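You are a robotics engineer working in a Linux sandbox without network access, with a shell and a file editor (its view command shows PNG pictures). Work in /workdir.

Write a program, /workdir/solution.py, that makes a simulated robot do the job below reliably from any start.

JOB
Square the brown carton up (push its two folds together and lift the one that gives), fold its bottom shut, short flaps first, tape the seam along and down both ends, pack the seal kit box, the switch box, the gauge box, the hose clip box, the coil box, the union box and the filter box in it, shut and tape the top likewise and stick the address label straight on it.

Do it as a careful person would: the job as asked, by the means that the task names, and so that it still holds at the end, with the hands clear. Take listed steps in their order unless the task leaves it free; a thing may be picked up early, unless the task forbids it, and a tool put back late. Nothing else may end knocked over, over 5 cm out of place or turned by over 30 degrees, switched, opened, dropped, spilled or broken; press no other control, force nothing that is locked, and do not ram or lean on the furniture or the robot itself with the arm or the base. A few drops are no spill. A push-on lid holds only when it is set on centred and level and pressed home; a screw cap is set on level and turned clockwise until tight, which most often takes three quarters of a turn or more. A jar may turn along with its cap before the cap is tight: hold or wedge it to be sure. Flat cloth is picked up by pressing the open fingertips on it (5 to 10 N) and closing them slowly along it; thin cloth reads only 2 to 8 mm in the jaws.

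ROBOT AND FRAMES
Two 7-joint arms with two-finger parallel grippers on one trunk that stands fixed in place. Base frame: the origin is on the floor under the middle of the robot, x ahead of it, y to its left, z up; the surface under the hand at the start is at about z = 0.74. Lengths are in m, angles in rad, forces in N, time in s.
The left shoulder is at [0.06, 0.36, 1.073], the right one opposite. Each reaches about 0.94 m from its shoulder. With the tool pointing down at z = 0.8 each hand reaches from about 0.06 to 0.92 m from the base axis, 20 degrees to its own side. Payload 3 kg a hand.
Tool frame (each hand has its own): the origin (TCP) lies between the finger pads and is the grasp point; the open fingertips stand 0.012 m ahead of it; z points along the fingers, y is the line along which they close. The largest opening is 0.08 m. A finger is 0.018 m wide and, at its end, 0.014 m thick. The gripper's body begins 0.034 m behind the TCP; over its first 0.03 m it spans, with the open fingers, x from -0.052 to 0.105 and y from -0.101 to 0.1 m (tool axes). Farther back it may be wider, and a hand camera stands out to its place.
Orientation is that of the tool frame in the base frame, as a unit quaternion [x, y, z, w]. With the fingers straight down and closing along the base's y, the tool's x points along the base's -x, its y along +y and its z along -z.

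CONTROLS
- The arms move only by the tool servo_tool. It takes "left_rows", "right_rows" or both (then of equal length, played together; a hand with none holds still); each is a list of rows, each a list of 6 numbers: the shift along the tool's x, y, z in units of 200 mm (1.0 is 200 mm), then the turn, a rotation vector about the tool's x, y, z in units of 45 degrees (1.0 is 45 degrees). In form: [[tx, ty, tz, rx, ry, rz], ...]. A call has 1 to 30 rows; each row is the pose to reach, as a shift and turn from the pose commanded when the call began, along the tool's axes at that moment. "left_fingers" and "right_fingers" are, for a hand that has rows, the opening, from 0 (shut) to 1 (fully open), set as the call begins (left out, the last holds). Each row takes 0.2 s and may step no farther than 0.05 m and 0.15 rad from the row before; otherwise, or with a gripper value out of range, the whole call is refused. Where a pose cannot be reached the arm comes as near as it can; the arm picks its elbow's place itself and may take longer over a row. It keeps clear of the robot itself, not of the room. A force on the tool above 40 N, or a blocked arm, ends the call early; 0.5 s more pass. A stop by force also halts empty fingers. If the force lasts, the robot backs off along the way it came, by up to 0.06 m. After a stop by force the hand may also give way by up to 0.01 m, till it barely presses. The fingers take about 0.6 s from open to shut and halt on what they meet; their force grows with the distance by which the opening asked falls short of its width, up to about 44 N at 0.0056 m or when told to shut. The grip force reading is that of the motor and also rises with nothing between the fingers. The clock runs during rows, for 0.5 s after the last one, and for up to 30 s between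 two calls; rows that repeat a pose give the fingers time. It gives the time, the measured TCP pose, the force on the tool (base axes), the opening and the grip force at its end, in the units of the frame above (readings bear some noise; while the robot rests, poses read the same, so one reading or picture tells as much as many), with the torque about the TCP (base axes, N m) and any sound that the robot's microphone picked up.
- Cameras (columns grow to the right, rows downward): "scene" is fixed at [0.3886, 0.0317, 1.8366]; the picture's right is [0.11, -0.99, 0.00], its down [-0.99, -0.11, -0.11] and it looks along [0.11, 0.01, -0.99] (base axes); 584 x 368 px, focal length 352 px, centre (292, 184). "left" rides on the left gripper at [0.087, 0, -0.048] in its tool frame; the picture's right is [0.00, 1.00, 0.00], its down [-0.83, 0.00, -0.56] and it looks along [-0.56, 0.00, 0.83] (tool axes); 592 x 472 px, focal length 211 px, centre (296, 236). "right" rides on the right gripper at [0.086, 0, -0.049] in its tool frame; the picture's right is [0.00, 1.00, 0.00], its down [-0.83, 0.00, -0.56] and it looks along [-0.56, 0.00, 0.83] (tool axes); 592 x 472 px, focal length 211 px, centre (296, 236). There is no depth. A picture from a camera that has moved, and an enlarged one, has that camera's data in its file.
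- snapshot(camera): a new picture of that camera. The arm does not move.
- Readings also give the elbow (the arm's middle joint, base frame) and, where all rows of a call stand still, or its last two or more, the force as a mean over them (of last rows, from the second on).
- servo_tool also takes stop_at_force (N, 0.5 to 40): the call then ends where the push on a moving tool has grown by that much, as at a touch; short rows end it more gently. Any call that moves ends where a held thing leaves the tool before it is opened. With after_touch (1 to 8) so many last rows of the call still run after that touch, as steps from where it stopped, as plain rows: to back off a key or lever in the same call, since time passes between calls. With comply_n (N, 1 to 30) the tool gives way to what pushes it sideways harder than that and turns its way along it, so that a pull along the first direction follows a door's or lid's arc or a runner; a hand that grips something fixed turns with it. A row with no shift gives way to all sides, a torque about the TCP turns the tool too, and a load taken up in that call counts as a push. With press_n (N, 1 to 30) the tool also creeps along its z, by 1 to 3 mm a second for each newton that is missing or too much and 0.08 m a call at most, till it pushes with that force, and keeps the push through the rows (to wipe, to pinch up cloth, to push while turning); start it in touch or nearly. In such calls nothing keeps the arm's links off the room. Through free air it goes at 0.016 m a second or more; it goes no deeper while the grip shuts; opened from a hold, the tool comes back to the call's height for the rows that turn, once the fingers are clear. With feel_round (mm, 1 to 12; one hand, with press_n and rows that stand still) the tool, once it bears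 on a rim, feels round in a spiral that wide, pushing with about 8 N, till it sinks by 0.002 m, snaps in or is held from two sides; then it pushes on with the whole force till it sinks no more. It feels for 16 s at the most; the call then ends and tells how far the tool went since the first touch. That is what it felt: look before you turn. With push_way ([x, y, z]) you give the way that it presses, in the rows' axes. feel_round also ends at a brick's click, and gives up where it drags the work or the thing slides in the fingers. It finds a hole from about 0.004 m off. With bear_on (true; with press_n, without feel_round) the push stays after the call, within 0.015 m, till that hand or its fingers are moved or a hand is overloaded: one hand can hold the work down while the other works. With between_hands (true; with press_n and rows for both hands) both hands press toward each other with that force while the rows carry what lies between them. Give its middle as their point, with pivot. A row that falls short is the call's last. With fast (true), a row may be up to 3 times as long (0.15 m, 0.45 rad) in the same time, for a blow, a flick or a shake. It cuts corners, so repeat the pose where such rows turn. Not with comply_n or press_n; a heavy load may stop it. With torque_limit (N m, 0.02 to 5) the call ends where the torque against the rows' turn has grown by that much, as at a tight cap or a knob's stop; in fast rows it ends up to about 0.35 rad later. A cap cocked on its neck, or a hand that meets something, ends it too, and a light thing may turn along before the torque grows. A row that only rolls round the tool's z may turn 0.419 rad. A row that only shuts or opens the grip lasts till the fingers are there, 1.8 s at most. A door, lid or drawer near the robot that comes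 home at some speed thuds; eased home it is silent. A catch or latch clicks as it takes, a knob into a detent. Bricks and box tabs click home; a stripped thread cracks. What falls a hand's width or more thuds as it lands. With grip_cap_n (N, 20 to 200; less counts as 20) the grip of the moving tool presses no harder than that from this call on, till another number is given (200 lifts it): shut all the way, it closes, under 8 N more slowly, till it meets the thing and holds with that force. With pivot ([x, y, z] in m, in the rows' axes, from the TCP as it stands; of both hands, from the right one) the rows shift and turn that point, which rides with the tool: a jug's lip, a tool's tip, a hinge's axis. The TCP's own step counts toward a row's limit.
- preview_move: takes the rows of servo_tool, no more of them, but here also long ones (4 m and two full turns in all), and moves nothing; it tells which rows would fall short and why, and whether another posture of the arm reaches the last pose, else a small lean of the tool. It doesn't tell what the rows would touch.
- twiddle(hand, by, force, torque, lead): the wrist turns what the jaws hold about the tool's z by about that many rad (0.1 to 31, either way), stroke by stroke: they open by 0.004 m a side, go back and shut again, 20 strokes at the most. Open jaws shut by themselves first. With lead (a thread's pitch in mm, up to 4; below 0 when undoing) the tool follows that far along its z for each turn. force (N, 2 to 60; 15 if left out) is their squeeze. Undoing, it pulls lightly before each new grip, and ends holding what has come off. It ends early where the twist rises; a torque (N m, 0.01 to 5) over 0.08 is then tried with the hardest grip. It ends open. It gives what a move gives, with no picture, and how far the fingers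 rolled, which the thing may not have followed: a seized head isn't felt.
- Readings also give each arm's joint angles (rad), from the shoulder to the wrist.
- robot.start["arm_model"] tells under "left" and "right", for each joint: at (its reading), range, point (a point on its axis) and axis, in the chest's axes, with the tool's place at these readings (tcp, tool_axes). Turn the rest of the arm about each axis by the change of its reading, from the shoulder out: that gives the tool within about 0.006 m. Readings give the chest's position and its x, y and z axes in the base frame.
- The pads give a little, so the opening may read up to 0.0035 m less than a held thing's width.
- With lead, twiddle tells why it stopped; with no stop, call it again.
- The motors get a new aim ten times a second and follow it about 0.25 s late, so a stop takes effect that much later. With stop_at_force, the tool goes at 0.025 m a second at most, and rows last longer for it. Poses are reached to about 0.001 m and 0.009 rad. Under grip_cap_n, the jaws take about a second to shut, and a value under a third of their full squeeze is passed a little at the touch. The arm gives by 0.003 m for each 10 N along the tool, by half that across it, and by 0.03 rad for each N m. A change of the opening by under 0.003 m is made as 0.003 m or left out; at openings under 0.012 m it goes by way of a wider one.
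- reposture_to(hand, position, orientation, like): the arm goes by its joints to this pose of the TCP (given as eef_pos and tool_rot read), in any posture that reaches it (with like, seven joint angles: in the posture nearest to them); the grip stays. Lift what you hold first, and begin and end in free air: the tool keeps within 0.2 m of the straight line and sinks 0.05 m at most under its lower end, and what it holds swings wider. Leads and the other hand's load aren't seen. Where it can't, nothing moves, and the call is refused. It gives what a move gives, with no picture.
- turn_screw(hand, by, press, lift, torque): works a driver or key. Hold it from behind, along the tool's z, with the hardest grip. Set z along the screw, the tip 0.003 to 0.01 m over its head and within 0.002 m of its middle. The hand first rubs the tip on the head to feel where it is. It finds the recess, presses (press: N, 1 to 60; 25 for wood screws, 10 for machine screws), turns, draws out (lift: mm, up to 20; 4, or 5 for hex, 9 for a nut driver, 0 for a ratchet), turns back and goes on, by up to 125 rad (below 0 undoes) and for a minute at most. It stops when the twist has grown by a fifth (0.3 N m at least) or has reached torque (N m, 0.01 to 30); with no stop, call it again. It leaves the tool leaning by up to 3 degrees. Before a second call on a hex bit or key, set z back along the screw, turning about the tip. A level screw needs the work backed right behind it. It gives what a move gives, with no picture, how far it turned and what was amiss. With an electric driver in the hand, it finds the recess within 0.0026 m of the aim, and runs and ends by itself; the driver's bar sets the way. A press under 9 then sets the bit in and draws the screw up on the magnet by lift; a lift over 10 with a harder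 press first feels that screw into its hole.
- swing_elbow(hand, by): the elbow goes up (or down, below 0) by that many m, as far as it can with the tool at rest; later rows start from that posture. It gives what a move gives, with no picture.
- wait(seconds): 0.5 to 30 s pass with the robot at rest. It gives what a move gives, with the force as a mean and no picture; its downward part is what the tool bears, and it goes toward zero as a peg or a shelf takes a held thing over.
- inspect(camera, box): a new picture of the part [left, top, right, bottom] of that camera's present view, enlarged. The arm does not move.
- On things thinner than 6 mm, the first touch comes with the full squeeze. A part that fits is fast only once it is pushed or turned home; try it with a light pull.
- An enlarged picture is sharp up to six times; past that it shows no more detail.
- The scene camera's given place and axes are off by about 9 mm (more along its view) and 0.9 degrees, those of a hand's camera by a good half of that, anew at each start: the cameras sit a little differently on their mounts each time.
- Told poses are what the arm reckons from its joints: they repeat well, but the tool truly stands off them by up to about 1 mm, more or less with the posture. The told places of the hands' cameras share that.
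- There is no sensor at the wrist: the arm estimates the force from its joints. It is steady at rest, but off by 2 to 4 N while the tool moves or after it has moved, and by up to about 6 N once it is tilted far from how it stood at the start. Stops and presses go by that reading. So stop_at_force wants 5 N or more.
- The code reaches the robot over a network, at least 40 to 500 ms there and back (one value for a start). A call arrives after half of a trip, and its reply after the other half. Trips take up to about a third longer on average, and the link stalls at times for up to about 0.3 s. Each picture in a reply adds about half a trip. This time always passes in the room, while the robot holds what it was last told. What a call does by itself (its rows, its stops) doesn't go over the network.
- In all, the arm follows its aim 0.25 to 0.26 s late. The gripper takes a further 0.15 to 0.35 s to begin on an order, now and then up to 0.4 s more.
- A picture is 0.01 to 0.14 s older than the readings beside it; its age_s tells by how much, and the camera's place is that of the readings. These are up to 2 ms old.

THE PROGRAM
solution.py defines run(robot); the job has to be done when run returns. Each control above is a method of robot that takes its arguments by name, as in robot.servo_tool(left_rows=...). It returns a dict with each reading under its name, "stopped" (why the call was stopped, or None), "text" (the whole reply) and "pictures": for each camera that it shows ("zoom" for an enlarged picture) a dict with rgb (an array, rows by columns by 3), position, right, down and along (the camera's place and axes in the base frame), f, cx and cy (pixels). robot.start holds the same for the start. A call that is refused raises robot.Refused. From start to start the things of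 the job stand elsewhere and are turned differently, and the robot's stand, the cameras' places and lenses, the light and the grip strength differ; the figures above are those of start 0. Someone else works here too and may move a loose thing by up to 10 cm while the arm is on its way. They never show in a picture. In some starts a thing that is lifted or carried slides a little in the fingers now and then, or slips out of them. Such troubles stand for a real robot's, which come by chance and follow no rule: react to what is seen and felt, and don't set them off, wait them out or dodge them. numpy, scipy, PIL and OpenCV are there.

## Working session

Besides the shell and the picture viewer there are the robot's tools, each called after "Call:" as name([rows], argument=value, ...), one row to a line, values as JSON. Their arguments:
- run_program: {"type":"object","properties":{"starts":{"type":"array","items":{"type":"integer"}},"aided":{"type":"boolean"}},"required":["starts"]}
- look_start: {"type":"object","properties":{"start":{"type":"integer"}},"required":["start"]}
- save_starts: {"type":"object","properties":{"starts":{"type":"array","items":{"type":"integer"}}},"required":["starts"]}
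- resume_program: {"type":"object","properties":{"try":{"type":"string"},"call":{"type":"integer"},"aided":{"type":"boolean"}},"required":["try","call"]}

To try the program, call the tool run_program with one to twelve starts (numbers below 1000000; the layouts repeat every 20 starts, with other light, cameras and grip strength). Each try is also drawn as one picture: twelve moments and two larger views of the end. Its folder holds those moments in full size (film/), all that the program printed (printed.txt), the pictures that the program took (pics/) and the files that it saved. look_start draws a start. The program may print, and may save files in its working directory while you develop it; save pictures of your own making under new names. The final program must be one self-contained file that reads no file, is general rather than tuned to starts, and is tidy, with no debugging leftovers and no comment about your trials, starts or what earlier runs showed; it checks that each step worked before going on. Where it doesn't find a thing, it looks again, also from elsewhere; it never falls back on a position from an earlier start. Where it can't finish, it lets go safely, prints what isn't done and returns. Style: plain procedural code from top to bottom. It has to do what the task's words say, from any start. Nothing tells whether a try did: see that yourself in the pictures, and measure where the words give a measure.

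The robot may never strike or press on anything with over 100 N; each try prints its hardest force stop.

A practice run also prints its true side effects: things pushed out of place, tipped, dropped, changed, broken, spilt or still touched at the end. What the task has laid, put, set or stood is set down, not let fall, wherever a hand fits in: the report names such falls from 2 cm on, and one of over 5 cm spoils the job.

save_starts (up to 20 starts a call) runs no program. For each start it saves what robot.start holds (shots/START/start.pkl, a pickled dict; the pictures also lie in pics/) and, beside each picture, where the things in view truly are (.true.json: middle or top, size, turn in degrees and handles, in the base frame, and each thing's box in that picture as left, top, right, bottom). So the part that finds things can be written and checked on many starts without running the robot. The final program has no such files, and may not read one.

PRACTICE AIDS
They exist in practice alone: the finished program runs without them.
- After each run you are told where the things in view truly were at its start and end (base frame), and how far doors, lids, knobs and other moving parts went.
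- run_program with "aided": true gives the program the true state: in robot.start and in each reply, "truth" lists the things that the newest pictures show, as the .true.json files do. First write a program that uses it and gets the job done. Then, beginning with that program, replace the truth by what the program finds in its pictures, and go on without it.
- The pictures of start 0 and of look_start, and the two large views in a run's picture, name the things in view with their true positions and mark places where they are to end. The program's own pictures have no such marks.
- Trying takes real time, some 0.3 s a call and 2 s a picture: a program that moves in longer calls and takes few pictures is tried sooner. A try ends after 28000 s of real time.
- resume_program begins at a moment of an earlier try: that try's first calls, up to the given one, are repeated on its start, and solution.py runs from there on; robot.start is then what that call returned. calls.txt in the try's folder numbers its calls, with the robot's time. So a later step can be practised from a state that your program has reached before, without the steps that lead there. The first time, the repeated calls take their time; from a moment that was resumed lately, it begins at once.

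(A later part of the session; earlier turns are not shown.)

Call:
run_program(starts=[39,38,20,22,25,27,30,31], aided=true)

```text
start 39: the program ran to its end; ended at 1523 s after 626 calls; force stops 1, the hardest at 41 N; side effects: none; picture: runs/106_start39/film.png
truly, at the start (base frame, m): brown carton middle [0.56, -0.115, 0.742], turned -90.0 degrees; seal kit box middle [0.672, 0.067, 0.752], turned 10.0 degrees; brown carton inside top [0.515, -0.115, 0.828], turned -90.0 degrees; switch box middle [0.764, 0.155, 0.754], turned 130.0 degrees; gauge box middle [0.538, 0.081, 0.758], turned 50.0 degrees; hose clip box middle [0.768, -0.054, 0.755], turned 43.0 degrees; coil box middle [0.525, 0.282, 0.76], turned -58.0 degrees; union box middle [0.624, 0.231, 0.753], turned 87.0 degrees; filter box middle [0.393, 0.048, 0.759], turned -176.0 degrees; address label middle [0.79, -0.4, 0.815], turned -90.0 degrees; brown carton back wall middle [0.56, -0.285, 0.752], turned to 178.0 degrees (shut 90.0, open 0.0); brown carton back bottom flap middle [0.466, -0.285, 0.752], turned to 0.0 degrees (shut 90.0, open 0.0); brown carton right wall middle [0.56, -0.32, 0.745], turned to 2.0 degrees (shut 90.0, open 0.0); brown carton right bottom flap middle [0.47, -0.32, 0.745], turned to -0.0 degrees (shut 90.0, open 0.0); brown carton front bottom flap middle [0.466, -0.115, 0.742], turned to 0.0 degrees (shut 90.0, open 0.0); brown carton back top flap middle [0.654, -0.285, 0.752], turned to 0.0 degrees (shut 90.0, open 0.0)
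truly, at the end (base frame, m): brown carton middle [0.535, -0.168, 0.792], turned 165.0 degrees; address label middle [0.572, -0.045, 0.845], turned -105.0 degrees; brown carton front top flap middle [0.546, -0.126, 0.843], turned to 90.0 degrees (shut 90.0, open 0.0); brown carton right top flap middle [0.48, -0.063, 0.839], turned to 89.7 degrees (shut 90.0, open 0.0); brown carton back top flap middle [0.567, -0.041, 0.843], turned to 90.0 degrees (shut 90.0, open 0.0); brown carton right wall middle [0.438, -0.053, 0.792], turned to 89.5 degrees (shut 90.0, open 0.0); brown carton back wall middle [0.578, 0.0, 0.792], turned to 90.5 degrees (shut 90.0, open 0.0)
truly, parts that move: brown carton back wall turns from 90 (shut) to 0 (open) degrees: 178 at the start, 45 to 178 on the way, 90.5 at the end; brown carton back bottom flap turns from 90 (shut) to 0 (open) degrees: 0 at the start, 0 to 90.3 on the way, 90 at the end; brown carton right wall turns from 90 (shut) to 0 (open) degrees: 2 at the start, 2 to 135 on the way, 89.5 at the end; brown carton right bottom flap turns from 90 (shut) to 0 (open) degrees: -0 at the start, -0 to 146.7 on the way, 89.7 at the end; brown carton front bottom flap turns from 90 (shut) to 0 (open) degrees: 0 at the start, 0 to 90.3 on the way, 90 at the end; brown carton back top flap turns from 90 (shut) to 0 (open) degrees: 0 at the start, 0 to 90.3 on the way, 90 at the end; brown carton left bottom flap turns from 90 (shut) to 0 (open) degrees: 0 at the start, 0 to 147.8 on the way, 89.7 at the end; brown carton left wall turns from 90 (shut) to 0 (open) degrees: 2 at the start, 2 to 90.4 on the way, 89.5 at the end
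While trying to move the switch box aside: the fingers came down on something at the switch box.
While trying to move the gauge box aside: stopped in row 20 (left hand): the force on the tool passed its limit at 41 N (the readings are from after the stop); the comman
While trying to move the gauge box aside: a hand fell short of its pose.
The carton is packed, taped and labelled.
== end: call 626 t=1520

start 38: the program ran to its end; ended at 1257 s after 543 calls; force stops 0; side effects: none; picture: runs/106_start38/film.png
truly, at the start (base frame, m): brown carton middle [0.5, -0.057, 0.742], turned -96.0 degrees; seal kit box middle [0.43, 0.362, 0.752], turned -52.0 degrees; brown carton inside top [0.456, -0.052, 0.828], turned -96.0 degrees; switch box middle [0.697, 0.271, 0.754], turned 161.0 degrees; gauge box middle [0.734, 0.081, 0.758], turned -113.0 degrees; hose clip box middle [0.61, 0.151, 0.755], turned 104.0 degrees; coil box middle [0.606, 0.24, 0.76], turned -15.0 degrees; union box middle [0.518, 0.128, 0.753], turned 47.0 degrees; filter box middle [0.395, 0.247, 0.759], turned -141.0 degrees; address label middle [0.781, -0.317, 0.815], turned -102.0 degrees; brown carton back top flap middle [0.576, -0.236, 0.752], turned to 0.0 degrees (shut 90.0, open 0.0); brown carton back wall middle [0.483, -0.226, 0.752], turned to 178.0 degrees (shut 90.0, open 0.0); label feeder middle [0.807, -0.323, 0.777], turned -102.0 degrees; brown carton front top flap middle [0.594, -0.067, 0.742], turned to 0.0 degrees (shut 90.0, open 0.0); brown carton left top flap middle [0.594, -0.031, 0.749], turned to 0.0 degrees (shut 90.0, open 0.0); brown carton back bottom flap middle [0.39, -0.216, 0.752], turned to 0.0 degrees (shut 90.0, open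 0.0)
truly, at the end (base frame, m): brown carton middle [0.531, -0.166, 0.792], turned 165.0 degrees; address label middle [0.568, -0.041, 0.845], turned -104.0 degrees; brown carton right top flap middle [0.476, -0.062, 0.839], turned to 89.8 degrees (shut 90.0, open 0.0); brown carton front top flap middle [0.542, -0.125, 0.843], turned to 90.0 degrees (shut 90.0, open 0.0); brown carton back top flap middle [0.562, -0.039, 0.843], turned to 90.0 degrees (shut 90.0, open 0.0); brown carton right wall middle [0.434, -0.051, 0.792], turned to 89.0 degrees (shut 90.0, open 0.0)
truly, parts that move: brown carton back top flap turns from 90 (shut) to 0 (open) degrees: 0 at the start, 0 to 90.3 on the way, 90 at the end; brown carton back wall turns from 90 (shut) to 0 (open) degrees: 178 at the start, 45.5 to 178 on the way, 91 at the end; brown carton front top flap turns from 90 (shut) to 0 (open) degrees: 0 at the start, -0.9 to 90.3 on the way, 90 at the end; brown carton left top flap turns from 90 (shut) to 0 (open) degrees: 0 at the start, 0 to 107.1 on the way, 89.8 at the end; brown carton back bottom flap turns from 90 (shut) to 0 (open) degrees: 0 at the start, 0 to 90.3 on the way, 90 at the end; brown carton front bottom flap turns from 90 (shut) to 0 (open) degrees: 0 at the start, -0.1 to 90.3 on the way, 90 at the end; brown carton left bottom flap turns from 90 (shut) to 0 (open) degrees: 0 at the start, 0 to 149.2 on the way, 89.7 at the end; brown carton left wall turns from 90 (shut) to 0 (open) degrees: 2 at the start, 2 to 90.5 on the way, 89 at the end
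While trying to tape the bottom: stopped in row 29 (right hand): the arm was blocked (upper arm on the other arm); the commanded pose is now the measured one.
While trying to pack the gauge box: the fingers did not close on the gauge box.
The carton is packed, taped and labelled.
== end: call 543 t=1255

start 20: the program ran to its end; ended at 1085 s after 502 calls; force stops 0; side effects: none; picture: runs/106_start20/film.png
truly, at the start (base frame, m): brown carton middle [0.652, -0.065, 0.742], turned -94.0 degrees; seal kit box middle [0.443, 0.169, 0.752], turned -18.0 degrees; brown carton inside top [0.607, -0.062, 0.828], turned -94.0 degrees; switch box middle [0.538, 0.248, 0.754], turned -83.0 degrees; gauge box middle [0.777, 0.175, 0.758], turned -63.0 degrees; hose clip box middle [0.668, 0.28, 0.755], turned 91.0 degrees; coil box middle [0.683, 0.135, 0.76], turned -132.0 degrees; union box middle [0.581, 0.135, 0.753], turned 176.0 degrees; filter box middle [0.459, 0.08, 0.759], turned -101.0 degrees; address label middle [0.816, -0.339, 0.815], turned -92.0 degrees; brown carton back bottom flap middle [0.547, -0.228, 0.752], turned to 0.0 degrees (shut 90.0, open 0.0); brown carton back wall middle [0.64, -0.234, 0.752], turned to 178.0 degrees (shut 90.0, open 0.0); brown carton front bottom flap middle [0.558, -0.058, 0.742], turned to 0.0 degrees (shut 90.0, open 0.0); brown carton left bottom flap middle [0.565, -0.023, 0.749], turned to 0.0 degrees (shut 90.0, open 0.0); brown carton left wall middle [0.654, -0.03, 0.749], turned to 2.0 degrees (shut 90.0, open 0.0); brown carton back top flap middle [0.734, -0.241, 0.752], turned to 0.0 degrees (shut 90.0, open 0.0)
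truly, at the end (base frame, m): brown carton middle [0.533, -0.167, 0.792], turned 165.0 degrees; address label middle [0.571, -0.042, 0.845], turned -105.0 degrees; brown carton front top flap middle [0.545, -0.125, 0.843], turned to 90.0 degrees (shut 90.0, open 0.0); brown carton right top flap middle [0.479, -0.062, 0.839], turned to 89.8 degrees (shut 90.0, open 0.0); brown carton back top flap middle [0.565, -0.04, 0.843], turned to 90.0 degrees (shut 90.0, open 0.0); brown carton right wall middle [0.437, -0.051, 0.792], turned to 89.0 degrees (shut 90.0, open 0.0); brown carton back wall middle [0.576, 0.002, 0.792], turned to 91.0 degrees (shut 90.0, open 0.0)
truly, parts that move: brown carton back bottom flap turns from 90 (shut) to 0 (open) degrees: 0 at the start, 0 to 90.3 on the way, 90 at the end; brown carton back wall turns from 90 (shut) to 0 (open) degrees: 178 at the start, 45 to 178 on the way, 91 at the end; brown carton front bottom flap turns from 90 (shut) to 0 (open) degrees: 0 at the start, -0.2 to 90.3 on the way, 90 at the end; brown carton left bottom flap turns from 90 (shut) to 0 (open) degrees: 0 at the start, 0 to 145 on the way, 89.7 at the end; brown carton left wall turns from 90 (shut) to 0 (open) degrees: 2 at the start, 2 to 90.9 on the way, 89 at the end; brown carton back top flap turns from 90 (shut) to 0 (open) degrees: 0 at the start, -0.8 to 90.3 on the way, 90 at the end; brown carton front top flap turns from 90 (shut) to 0 (open) degrees: 0 at the start, -0.3 to 90.3 on the way, 90 at the end; brown carton left top flap turns from 90 (shut) to 0 (open) degrees: 0 at the start, 0 to 107.8 on the way, 89.8 at the end
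While trying to pack the gauge box: the fingers came down on something at the gauge box.
While trying to pack the coil box: stopped in row 8 (left hand): the held thing left the tool; the commanded pose is now the measured one.
The carton is packed, taped and labelled.
== end: call 502 t=1084

start 22: the program ran to its end; ended at 1155 s after 500 calls; force stops 1, the hardest at 40 N; side effects: none; picture: runs/106_start22/film.png
truly, at the start (base frame, m): brown carton middle [0.61, -0.165, 0.742], turned -90.0 degrees; seal kit box middle [0.75, 0.207, 0.752], turned 98.0 degrees; brown carton inside top [0.565, -0.165, 0.828], turned -90.0 degrees; switch box middle [0.662, 0.228, 0.754], turned 31.0 degrees; gauge box middle [0.791, 0.05, 0.758], turned -62.0 degrees; hose clip box middle [0.628, 0.133, 0.755], turned -119.0 degrees; coil box middle [0.621, 0.024, 0.76], turned 15.0 degrees; union box middle [0.802, -0.033, 0.753], turned -156.0 degrees; filter box middle [0.555, 0.226, 0.759], turned -21.0 degrees; address label middle [0.84, -0.45, 0.815], turned -90.0 degrees; brown carton back bottom flap middle [0.516, -0.335, 0.752], turned to 0.0 degrees (shut 90.0, open 0.0); brown carton front bottom flap middle [0.516, -0.165, 0.742], turned to 0.0 degrees (shut 90.0, open 0.0); brown carton left bottom flap middle [0.52, -0.13, 0.749], turned to 0.0 degrees (shut 90.0, open 0.0); brown carton right bottom flap middle [0.52, -0.37, 0.745], turned to -0.0 degrees (shut 90.0, open 0.0); brown carton back wall middle [0.61, -0.335, 0.752], turned to 178.0 degrees (shut 90.0, open 0.0); brown carton left wall middle [0.61, -0.13, 0.749], turned to 2.0 degrees (shut 90.0, open 0.0)
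truly, at the end (base frame, m): brown carton middle [0.533, -0.167, 0.792], turned 165.0 degrees; address label middle [0.572, -0.042, 0.845], turned -105.0 degrees; brown carton front top flap middle [0.544, -0.125, 0.843], turned to 90.0 degrees (shut 90.0, open 0.0); brown carton back top flap middle [0.564, -0.04, 0.843], turned to 90.1 degrees (shut 90.0, open 0.0); brown carton right top flap middle [0.478, -0.062, 0.839], turned to 89.8 degrees (shut 90.0, open 0.0); brown carton back wall middle [0.575, 0.002, 0.792], turned to 91.0 degrees (shut 90.0, open 0.0); brown carton right wall middle [0.436, -0.051, 0.792], turned to 89.0 degrees (shut 90.0, open 0.0); brown carton left top flap middle [0.63, -0.103, 0.839], turned to 89.8 degrees (shut 90.0, open 0.0)
truly, parts that move: brown carton back bottom flap turns from 90 (shut) to 0 (open) degrees: 0 at the start, 0 to 90.3 on the way, 90 at the end; brown carton front bottom flap turns from 90 (shut) to 0 (open) degrees: 0 at the start, -0.1 to 90.3 on the way, 90 at the end; brown carton left bottom flap turns from 90 (shut) to 0 (open) degrees: 0 at the start, 0 to 146.8 on the way, 89.7 at the end; brown carton right bottom flap turns from 90 (shut) to 0 (open) degrees: -0 at the start, -0 to 146.8 on the way, 89.7 at the end; brown carton back wall turns from 90 (shut) to 0 (open) degrees: 178 at the start, 45.5 to 178 on the way, 91 at the end; brown carton left wall turns from 90 (shut) to 0 (open) degrees: 2 at the start, 2 to 90.4 on the way, 89 at the end; brown carton right wall turns from 90 (shut) to 0 (open) degrees: 2 at the start, 2 to 134.5 on the way, 89 at the end; brown carton left top flap turns from 90 (shut) to 0 (open) degrees: 0 at the start, 0 to 107.9 on the way, 89.8 at the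 end
While trying to pack the switch box: stopped in row 1 (left hand): the force on the tool passed its limit at 40 N (the readings are from after the stop); the commanded po
While trying to pack the gauge box: stopped in row 9 (left hand): the held thing left the tool; the commanded pose is now the measured one.
The carton is packed, taped and labelled.
== end: call 499 t=1153

start 25: the program ran to its end; ended at 1084 s after 511 calls; force stops 0; side effects: none; picture: runs/106_start25/film.png
truly, at the start (base frame, m): brown carton middle [0.46, -0.065, 0.742], turned -90.0 degrees; seal kit box middle [0.53, 0.313, 0.752], turned 8.0 degrees; brown carton inside top [0.415, -0.065, 0.828], turned -90.0 degrees; switch box middle [0.654, -0.008, 0.754], turned 39.0 degrees; gauge box middle [0.53, 0.219, 0.758], turned 173.0 degrees; hose clip box middle [0.605, 0.105, 0.755], turned -10.0 degrees; coil box middle [0.437, 0.332, 0.76], turned -108.0 degrees; union box middle [0.675, 0.224, 0.753], turned 45.0 degrees; filter box middle [0.347, 0.246, 0.759], turned 71.0 degrees; address label middle [0.69, -0.35, 0.815], turned -90.0 degrees; brown carton back top flap middle [0.554, -0.235, 0.752], turned to 0.0 degrees (shut 90.0, open 0.0); label feeder middle [0.716, -0.35, 0.777], turned -90.0 degrees; brown carton back wall middle [0.46, -0.235, 0.752], turned to 178.0 degrees (shut 90.0, open 0.0); brown carton front top flap middle [0.554, -0.065, 0.742], turned to 0.0 degrees (shut 90.0, open 0.0); brown carton left top flap middle [0.55, -0.03, 0.749], turned to 0.0 degrees (shut 90.0, open 0.0); leaflet middle [0.819, -0.01, 0.873], turned -90.0 degrees
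truly, at the end (base frame, m): brown carton middle [0.47, -0.126, 0.792], turned 165.0 degrees; address label middle [0.507, 0.0, 0.845], turned -105.0 degrees; brown carton right top flap middle [0.414, -0.021, 0.839], turned to 89.9 degrees (shut 90.0, open 0.0); brown carton back top flap middle [0.499, 0.001, 0.843], turned to 90.1 degrees (shut 90.0, open 0.0); brown carton back wall middle [0.51, 0.043, 0.792], turned to 91.8 degrees (shut 90.0, open 0.0); brown carton right wall middle [0.372, -0.011, 0.792], turned to 88.2 degrees (shut 90.0, open 0.0); brown carton front top flap middle [0.481, -0.085, 0.843], turned to 90.0 degrees (shut 90.0, open 0.0); blue tape gun middle [0.485, -0.502, 0.769], turned 6.0 degrees
truly, parts that move: brown carton back top flap turns from 90 (shut) to 0 (open) degrees: 0 at the start, -0.1 to 90.3 on the way, 90.1 at the end; brown carton back wall turns from 90 (shut) to 0 (open) degrees: 178 at the start, 45 to 178 on the way, 91.8 at the end; brown carton front top flap turns from 90 (shut) to 0 (open) degrees: 0 at the start, -0.6 to 90.3 on the way, 90 at the end; brown carton left top flap turns from 90 (shut) to 0 (open) degrees: 0 at the start, 0 to 107.6 on the way, 89.9 at the end; brown carton front bottom flap turns from 90 (shut) to 0 (open) degrees: 0 at the start, -0.1 to 90.3 on the way, 90 at the end; brown carton back bottom flap turns from 90 (shut) to 0 (open) degrees: 0 at the start, 0 to 90.3 on the way, 90 at the end; brown carton left bottom flap turns from 90 (shut) to 0 (open) degrees: 0 at the start, 0 to 148.5 on the way, 89.7 at the end; brown carton left wall turns from 90 (shut) to 0 (open) degrees: 2 at the start, 2 to 90.1 on the way, 88.2 at the end
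The carton is packed, taped and labelled.
== end: call 510 t=1083

start 27: the program ran to its end; ended at 1102 s after 471 calls; force stops 7, the hardest at 59 N; side effects: none; picture: runs/106_start27/film.png
truly, at the start (base frame, m): brown carton middle [0.61, 0.035, 0.742], turned -90.0 degrees; seal kit box middle [0.517, 0.361, 0.752], turned 54.0 degrees; brown carton inside top [0.565, 0.035, 0.828], turned -90.0 degrees; switch box middle [0.808, 0.252, 0.754], turned 173.0 degrees; gauge box middle [0.794, 0.349, 0.758], turned 11.0 degrees; hose clip box middle [0.794, 0.027, 0.755], turned -22.0 degrees; coil box middle [0.695, 0.207, 0.76], turned -157.0 degrees; union box middle [0.68, 0.434, 0.753], turned 171.0 degrees; filter box middle [0.552, 0.209, 0.759], turned -67.0 degrees; address label middle [0.84, -0.25, 0.815], turned -90.0 degrees; brown carton back bottom flap middle [0.516, -0.135, 0.752], turned to 0.0 degrees (shut 90.0, open 0.0); brown carton front bottom flap middle [0.516, 0.035, 0.742], turned to 0.0 degrees (shut 90.0, open 0.0); brown carton right bottom flap middle [0.52, -0.17, 0.745], turned to -0.0 degrees (shut 90.0, open 0.0); brown carton left bottom flap middle [0.52, 0.07, 0.749], turned to 0.0 degrees (shut 90.0, open 0.0); brown carton back wall middle [0.61, -0.135, 0.752], turned to 178.0 degrees (shut 90.0, open 0.0); brown carton left wall middle [0.61, 0.07, 0.749], turned to 2.0 degrees (shut 90.0, open 0.0)
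truly, at the end (base frame, m): brown carton middle [0.579, -0.025, 0.793], turned -26.0 degrees; seal kit box middle [0.476, -0.037, 0.759], turned -116.0 degrees; switch box middle [0.474, -0.029, 0.785], turned -117.0 degrees; hose clip box middle [0.471, 0.296, 0.755], turned 11.0 degrees; coil box middle [0.695, 0.207, 0.76], turned -157.0 degrees; union box middle [0.68, 0.434, 0.753], turned 171.0 degrees; filter box middle [0.552, 0.209, 0.759], turned -67.0 degrees; address label middle [0.84, -0.25, 0.815], turned -90.0 degrees; brown carton back top flap middle [0.505, -0.182, 0.886], turned to -0.1 degrees (shut 90.0, open 0.0); brown carton left top flap middle [0.432, -0.051, 0.882], turned to 0.0 degrees (shut 90.0, open 0.0); brown carton front top flap middle [0.579, -0.025, 0.886], turned to -1.1 degrees (shut 90.0, open 0.0); brown carton right top flap middle [0.651, -0.157, 0.882], turned to 0.0 degrees (shut 90.0, open 0.0); brown carton back wall middle [0.505, -0.182, 0.792], turned to 90.8 degrees (shut 90.0, open 0.0); brown carton left wall middle [0.432, -0.051, 0.793], turned to 89.2 degrees (shut 90.0, open 0.0); blue tape gun middle [0.629, -0.403, 0.769], turned 5.0 degrees
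truly, parts that move: brown carton back bottom flap turns from 90 (shut) to 0 (open) degrees: 0 at the start, -0.1 to 90.3 on the way, 89.9 at the end; brown carton front bottom flap turns from 90 (shut) to 0 (open) degrees: 0 at the start, -0.1 to 90.3 on the way, 90 at the end; brown carton right bottom flap turns from 90 (shut) to 0 (open) degrees: -0 at the start, -0 to 145.4 on the way, 89.7 at the end; brown carton left bottom flap turns from 90 (shut) to 0 (open) degrees: 0 at the start, 0 to 149.4 on the way, 89.7 at the end; brown carton back wall turns from 90 (shut) to 0 (open) degrees: 178 at the start, 45.5 to 178 on the way, 90.8 at the end; brown carton left wall turns from 90 (shut) to 0 (open) degrees: 2 at the start, 2 to 90.4 on the way, 89.2 at the end; brown carton back top flap turns from 90 (shut) to 0 (open) degrees: 0 at the start, -0.5 to 1.1 on the way, -0.1 at the end; brown carton front top flap turns from 90 (shut) to 0 (open) degrees: 0 at the start, -1.1 to 0.8 on the way, -1.1 at the end
While trying to pack the gauge box: stopped in row 3 (left hand): the force on the tool passed its limit at 56 N (the readings are from after the stop); the commanded pos
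While trying to pack the hose clip box: stopped in row 13 (left hand): the force on the tool passed its limit at 52 N (the readings are from after the stop); the commande
While trying to pack the hose clip box: stopped in row 8 (left hand): the held thing left the tool; the commanded pose is now the measured one.
While trying to pack the hose clip box: stopped in row 13 (left hand): the force on the tool passed its limit at 44 N (the readings are from after the stop); the commande
While trying to pack the hose clip box: stopped in row 13 (left hand): the force on the tool passed its limit at 44 N (the readings are from after the stop); the commande
While trying to pack the hose clip box: stopped in row 12 (left hand): the force on the tool passed its limit at 59 N (the readings are from after the stop); the commande
While trying to pack the hose clip box: stopped in row 13 (left hand): the held thing left the tool; the commanded pose is now the measured one.
While trying to pack the hose clip box: stopped in row 13 (left hand): the force on the tool passed its limit at 46 N (the readings are from after the stop); the commande
While trying to pack the hose clip box: stopped in row 13 (left hand): the force on the tool passed its limit at 44 N (the readings are from after the stop); the commande
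Stopped: could not pack the hose clip box. Not done: packing the boxes, folding the top shut, taping the top, sticking the label on.
== end: call 471 t=1102

start 30: the program ran to its end; ended at 1103 s after 499 calls; force stops 0; side effects: none; picture: runs/106_start30/film.png
truly, at the start (base frame, m): brown carton middle [0.4, -0.126, 0.742], turned -70.0 degrees; seal kit box middle [0.504, 0.106, 0.752], turned 100.0 degrees; brown carton inside top [0.358, -0.141, 0.828], turned -70.0 degrees; switch box middle [0.549, 0.255, 0.754], turned 35.0 degrees; gauge box middle [0.379, 0.094, 0.758], turned -170.0 degrees; hose clip box middle [0.609, -0.038, 0.755], turned -54.0 degrees; coil box middle [0.645, 0.188, 0.76], turned -86.0 degrees; union box middle [0.596, 0.089, 0.753], turned 96.0 degrees; filter box middle [0.395, 0.205, 0.759], turned -151.0 degrees; address label middle [0.798, -0.361, 0.815], turned -125.0 degrees; brown carton back top flap middle [0.546, -0.253, 0.752], turned to 0.0 degrees (shut 90.0, open 0.0); brown carton back wall middle [0.458, -0.285, 0.752], turned to 178.0 degrees (shut 90.0, open 0.0); brown carton front top flap middle [0.488, -0.093, 0.742], turned to 0.0 degrees (shut 90.0, open 0.0); brown carton back bottom flap middle [0.37, -0.317, 0.752], turned to 0.0 degrees (shut 90.0, open 0.0); brown carton left top flap middle [0.472, -0.062, 0.749], turned to 0.0 degrees (shut 90.0, open 0.0); brown carton left wall middle [0.387, -0.093, 0.749], turned to 2.0 degrees (shut 90.0, open 0.0)
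truly, at the end (base frame, m): brown carton middle [0.475, -0.135, 0.792], turned 165.0 degrees; address label middle [0.508, -0.011, 0.845], turned -105.0 degrees; brown carton right top flap middle [0.419, -0.03, 0.839], turned to 89.8 degrees (shut 90.0, open 0.0); brown carton back top flap middle [0.505, -0.008, 0.843], turned to 90.1 degrees (shut 90.0, open 0.0); brown carton back wall middle [0.515, 0.034, 0.792], turned to 91.2 degrees (shut 90.0, open 0.0); brown carton front top flap middle [0.486, -0.094, 0.843], turned to 90.0 degrees (shut 90.0, open 0.0); brown carton right wall middle [0.377, -0.02, 0.792], turned to 88.8 degrees (shut 90.0, open 0.0)
truly, parts that move: brown carton back top flap turns from 90 (shut) to 0 (open) degrees: 0 at the start, 0 to 90.3 on the way, 90.1 at the end; brown carton back wall turns from 90 (shut) to 0 (open) degrees: 178 at the start, 45.1 to 178 on the way, 91.2 at the end; brown carton front top flap turns from 90 (shut) to 0 (open) degrees: 0 at the start, -0.4 to 90.3 on the way, 90 at the end; brown carton back bottom flap turns from 90 (shut) to 0 (open) degrees: 0 at the start, -0.1 to 90.3 on the way, 90 at the end; brown carton left top flap turns from 90 (shut) to 0 (open) degrees: 0 at the start, 0 to 107.3 on the way, 89.8 at the end; brown carton left wall turns from 90 (shut) to 0 (open) degrees: 2 at the start, 2 to 134.9 on the way, 88.8 at the end; brown carton left bottom flap turns from 90 (shut) to 0 (open) degrees: 0 at the start, 0 to 149 on the way, 89.7 at the end; brown carton front bottom flap turns from 90 (shut) to 0 (open) degrees: 0 at the start, -0.1 to 90.3 on the way, 90 at the end
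While trying to pack the switch box: the switch box is no longer where it was seen.
The carton is packed, taped and labelled.
== end: call 499 t=1101

start 31: the program ran to its end; ended at 1109 s after 511 calls; force stops 0; side effects: none; picture: runs/106_start31/film.png
truly, at the start (base frame, m): brown carton middle [0.37, -0.113, 0.742], turned -87.0 degrees; seal kit box middle [0.348, 0.323, 0.752], turned -45.0 degrees; brown carton inside top [0.325, -0.115, 0.828], turned -87.0 degrees; switch box middle [0.574, 0.227, 0.754], turned 92.0 degrees; gauge box middle [0.492, 0.09, 0.758], turned 74.0 degrees; hose clip box middle [0.652, -0.036, 0.755], turned 90.0 degrees; coil box middle [0.461, 0.299, 0.76], turned 30.0 degrees; union box middle [0.608, 0.085, 0.753], turned -85.0 degrees; filter box middle [0.411, 0.169, 0.759], turned -16.0 degrees; address label middle [0.738, -0.365, 0.815], turned -82.0 degrees; brown carton back top flap middle [0.471, -0.279, 0.752], turned to 0.0 degrees (shut 90.0, open 0.0); label feeder middle [0.763, -0.361, 0.777], turned -82.0 degrees; brown carton back wall middle [0.377, -0.283, 0.752], turned to 178.0 degrees (shut 90.0, open 0.0); blue tape gun middle [0.479, -0.553, 0.769], turned 5.0 degrees; brown carton front top flap middle [0.463, -0.109, 0.742], turned to 0.0 degrees (shut 90.0, open 0.0); leaflet middle [0.837, 0.071, 0.873], turned -90.0 degrees
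truly, at the end (base frame, m): brown carton middle [0.489, -0.166, 0.792], turned 166.0 degrees; address label middle [0.528, -0.04, 0.845], turned -105.0 degrees; brown carton front top flap middle [0.499, -0.124, 0.843], turned to 90.0 degrees (shut 90.0, open 0.0); brown carton right top flap middle [0.432, -0.061, 0.839], turned to 89.8 degrees (shut 90.0, open 0.0); brown carton back top flap middle [0.517, -0.038, 0.843], turned to 90.1 degrees (shut 90.0, open 0.0); brown carton back wall middle [0.528, 0.003, 0.792], turned to 91.5 degrees (shut 90.0, open 0.0); brown carton right wall middle [0.39, -0.051, 0.792], turned to 88.5 degrees (shut 90.0, open 0.0); brown carton left top flap middle [0.584, -0.102, 0.839], turned to 89.8 degrees (shut 90.0, open 0.0)
truly, parts that move: brown carton back top flap turns from 90 (shut) to 0 (open) degrees: 0 at the start, -0.4 to 90.3 on the way, 90.1 at the end; brown carton back wall turns from 90 (shut) to 0 (open) degrees: 178 at the start, 45.2 to 178 on the way, 91.5 at the end; brown carton front top flap turns from 90 (shut) to 0 (open) degrees: 0 at the start, -1 to 90.3 on the way, 90 at the end; brown carton left top flap turns from 90 (shut) to 0 (open) degrees: 0 at the start, 0 to 107.6 on the way, 89.8 at the end; brown carton back bottom flap turns from 90 (shut) to 0 (open) degrees: 0 at the start, 0 to 90.3 on the way, 90 at the end; brown carton front bottom flap turns from 90 (shut) to 0 (open) degrees: 0 at the start, 0 to 90.3 on the way, 90 at the end; brown carton left bottom flap turns from 90 (shut) to 0 (open) degrees: 0 at the start, 0 to 150.1 on the way, 89.7 at the end; brown carton left wall turns from 90 (shut) to 0 (open) degrees: 2 at the start, 2 to 90.7 on the way, 88.5 at the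 end
While trying to move the seal kit box aside: the fingers came down on something at the seal kit box.
The carton is packed, taped and labelled.
== end: call 510 t=1107
```

```bash
cd /workdir; ls; wc -l src/*.py; cat dev/lg.sh dev/brief.sh
```

```text
dev
pics
runs
shots
solution.py
src
start0
tmp
  284 src/a_base.py
   79 src/b_const.py
  510 src/c_steps.py
  237 src/d1_fit.py
  283 src/d2_see.py
  400 src/e_job.py
 1793 total
#!/bin/bash
# lg.sh RUN from_pattern nlines
sed 's/  */ /g; s/servo_tool: stopped in//; s/the force on the tool passed its limit at/LIMIT/; s/(the readings are from.\{0,40\} L \[/L [/; s/the force on the tool changed by as much as was asked; the commanded/touch/' /workdir/runs/$1/log.txt | grep -v '^While' | grep -A${3:-999} -m1 "${2:-stage 0}" | cut -c1-${4:-200}
#!/bin/bash
# brief.sh RUN : unusual lines of all starts of a run
for d in /workdir/runs/$1_start*; do echo "--- $(basename $d)"; /workdir/dev/lg.sh $(basename $d) 'stage 0' 9999 ${2:-170} | awk '/^== stage/{s=$3} /LIMIT|REFUSED|ASTRAY|force |follow|wide|not inside|False|left the|thud|tilt|short/{print s": "$0}' | head -${3:-14}; done
```

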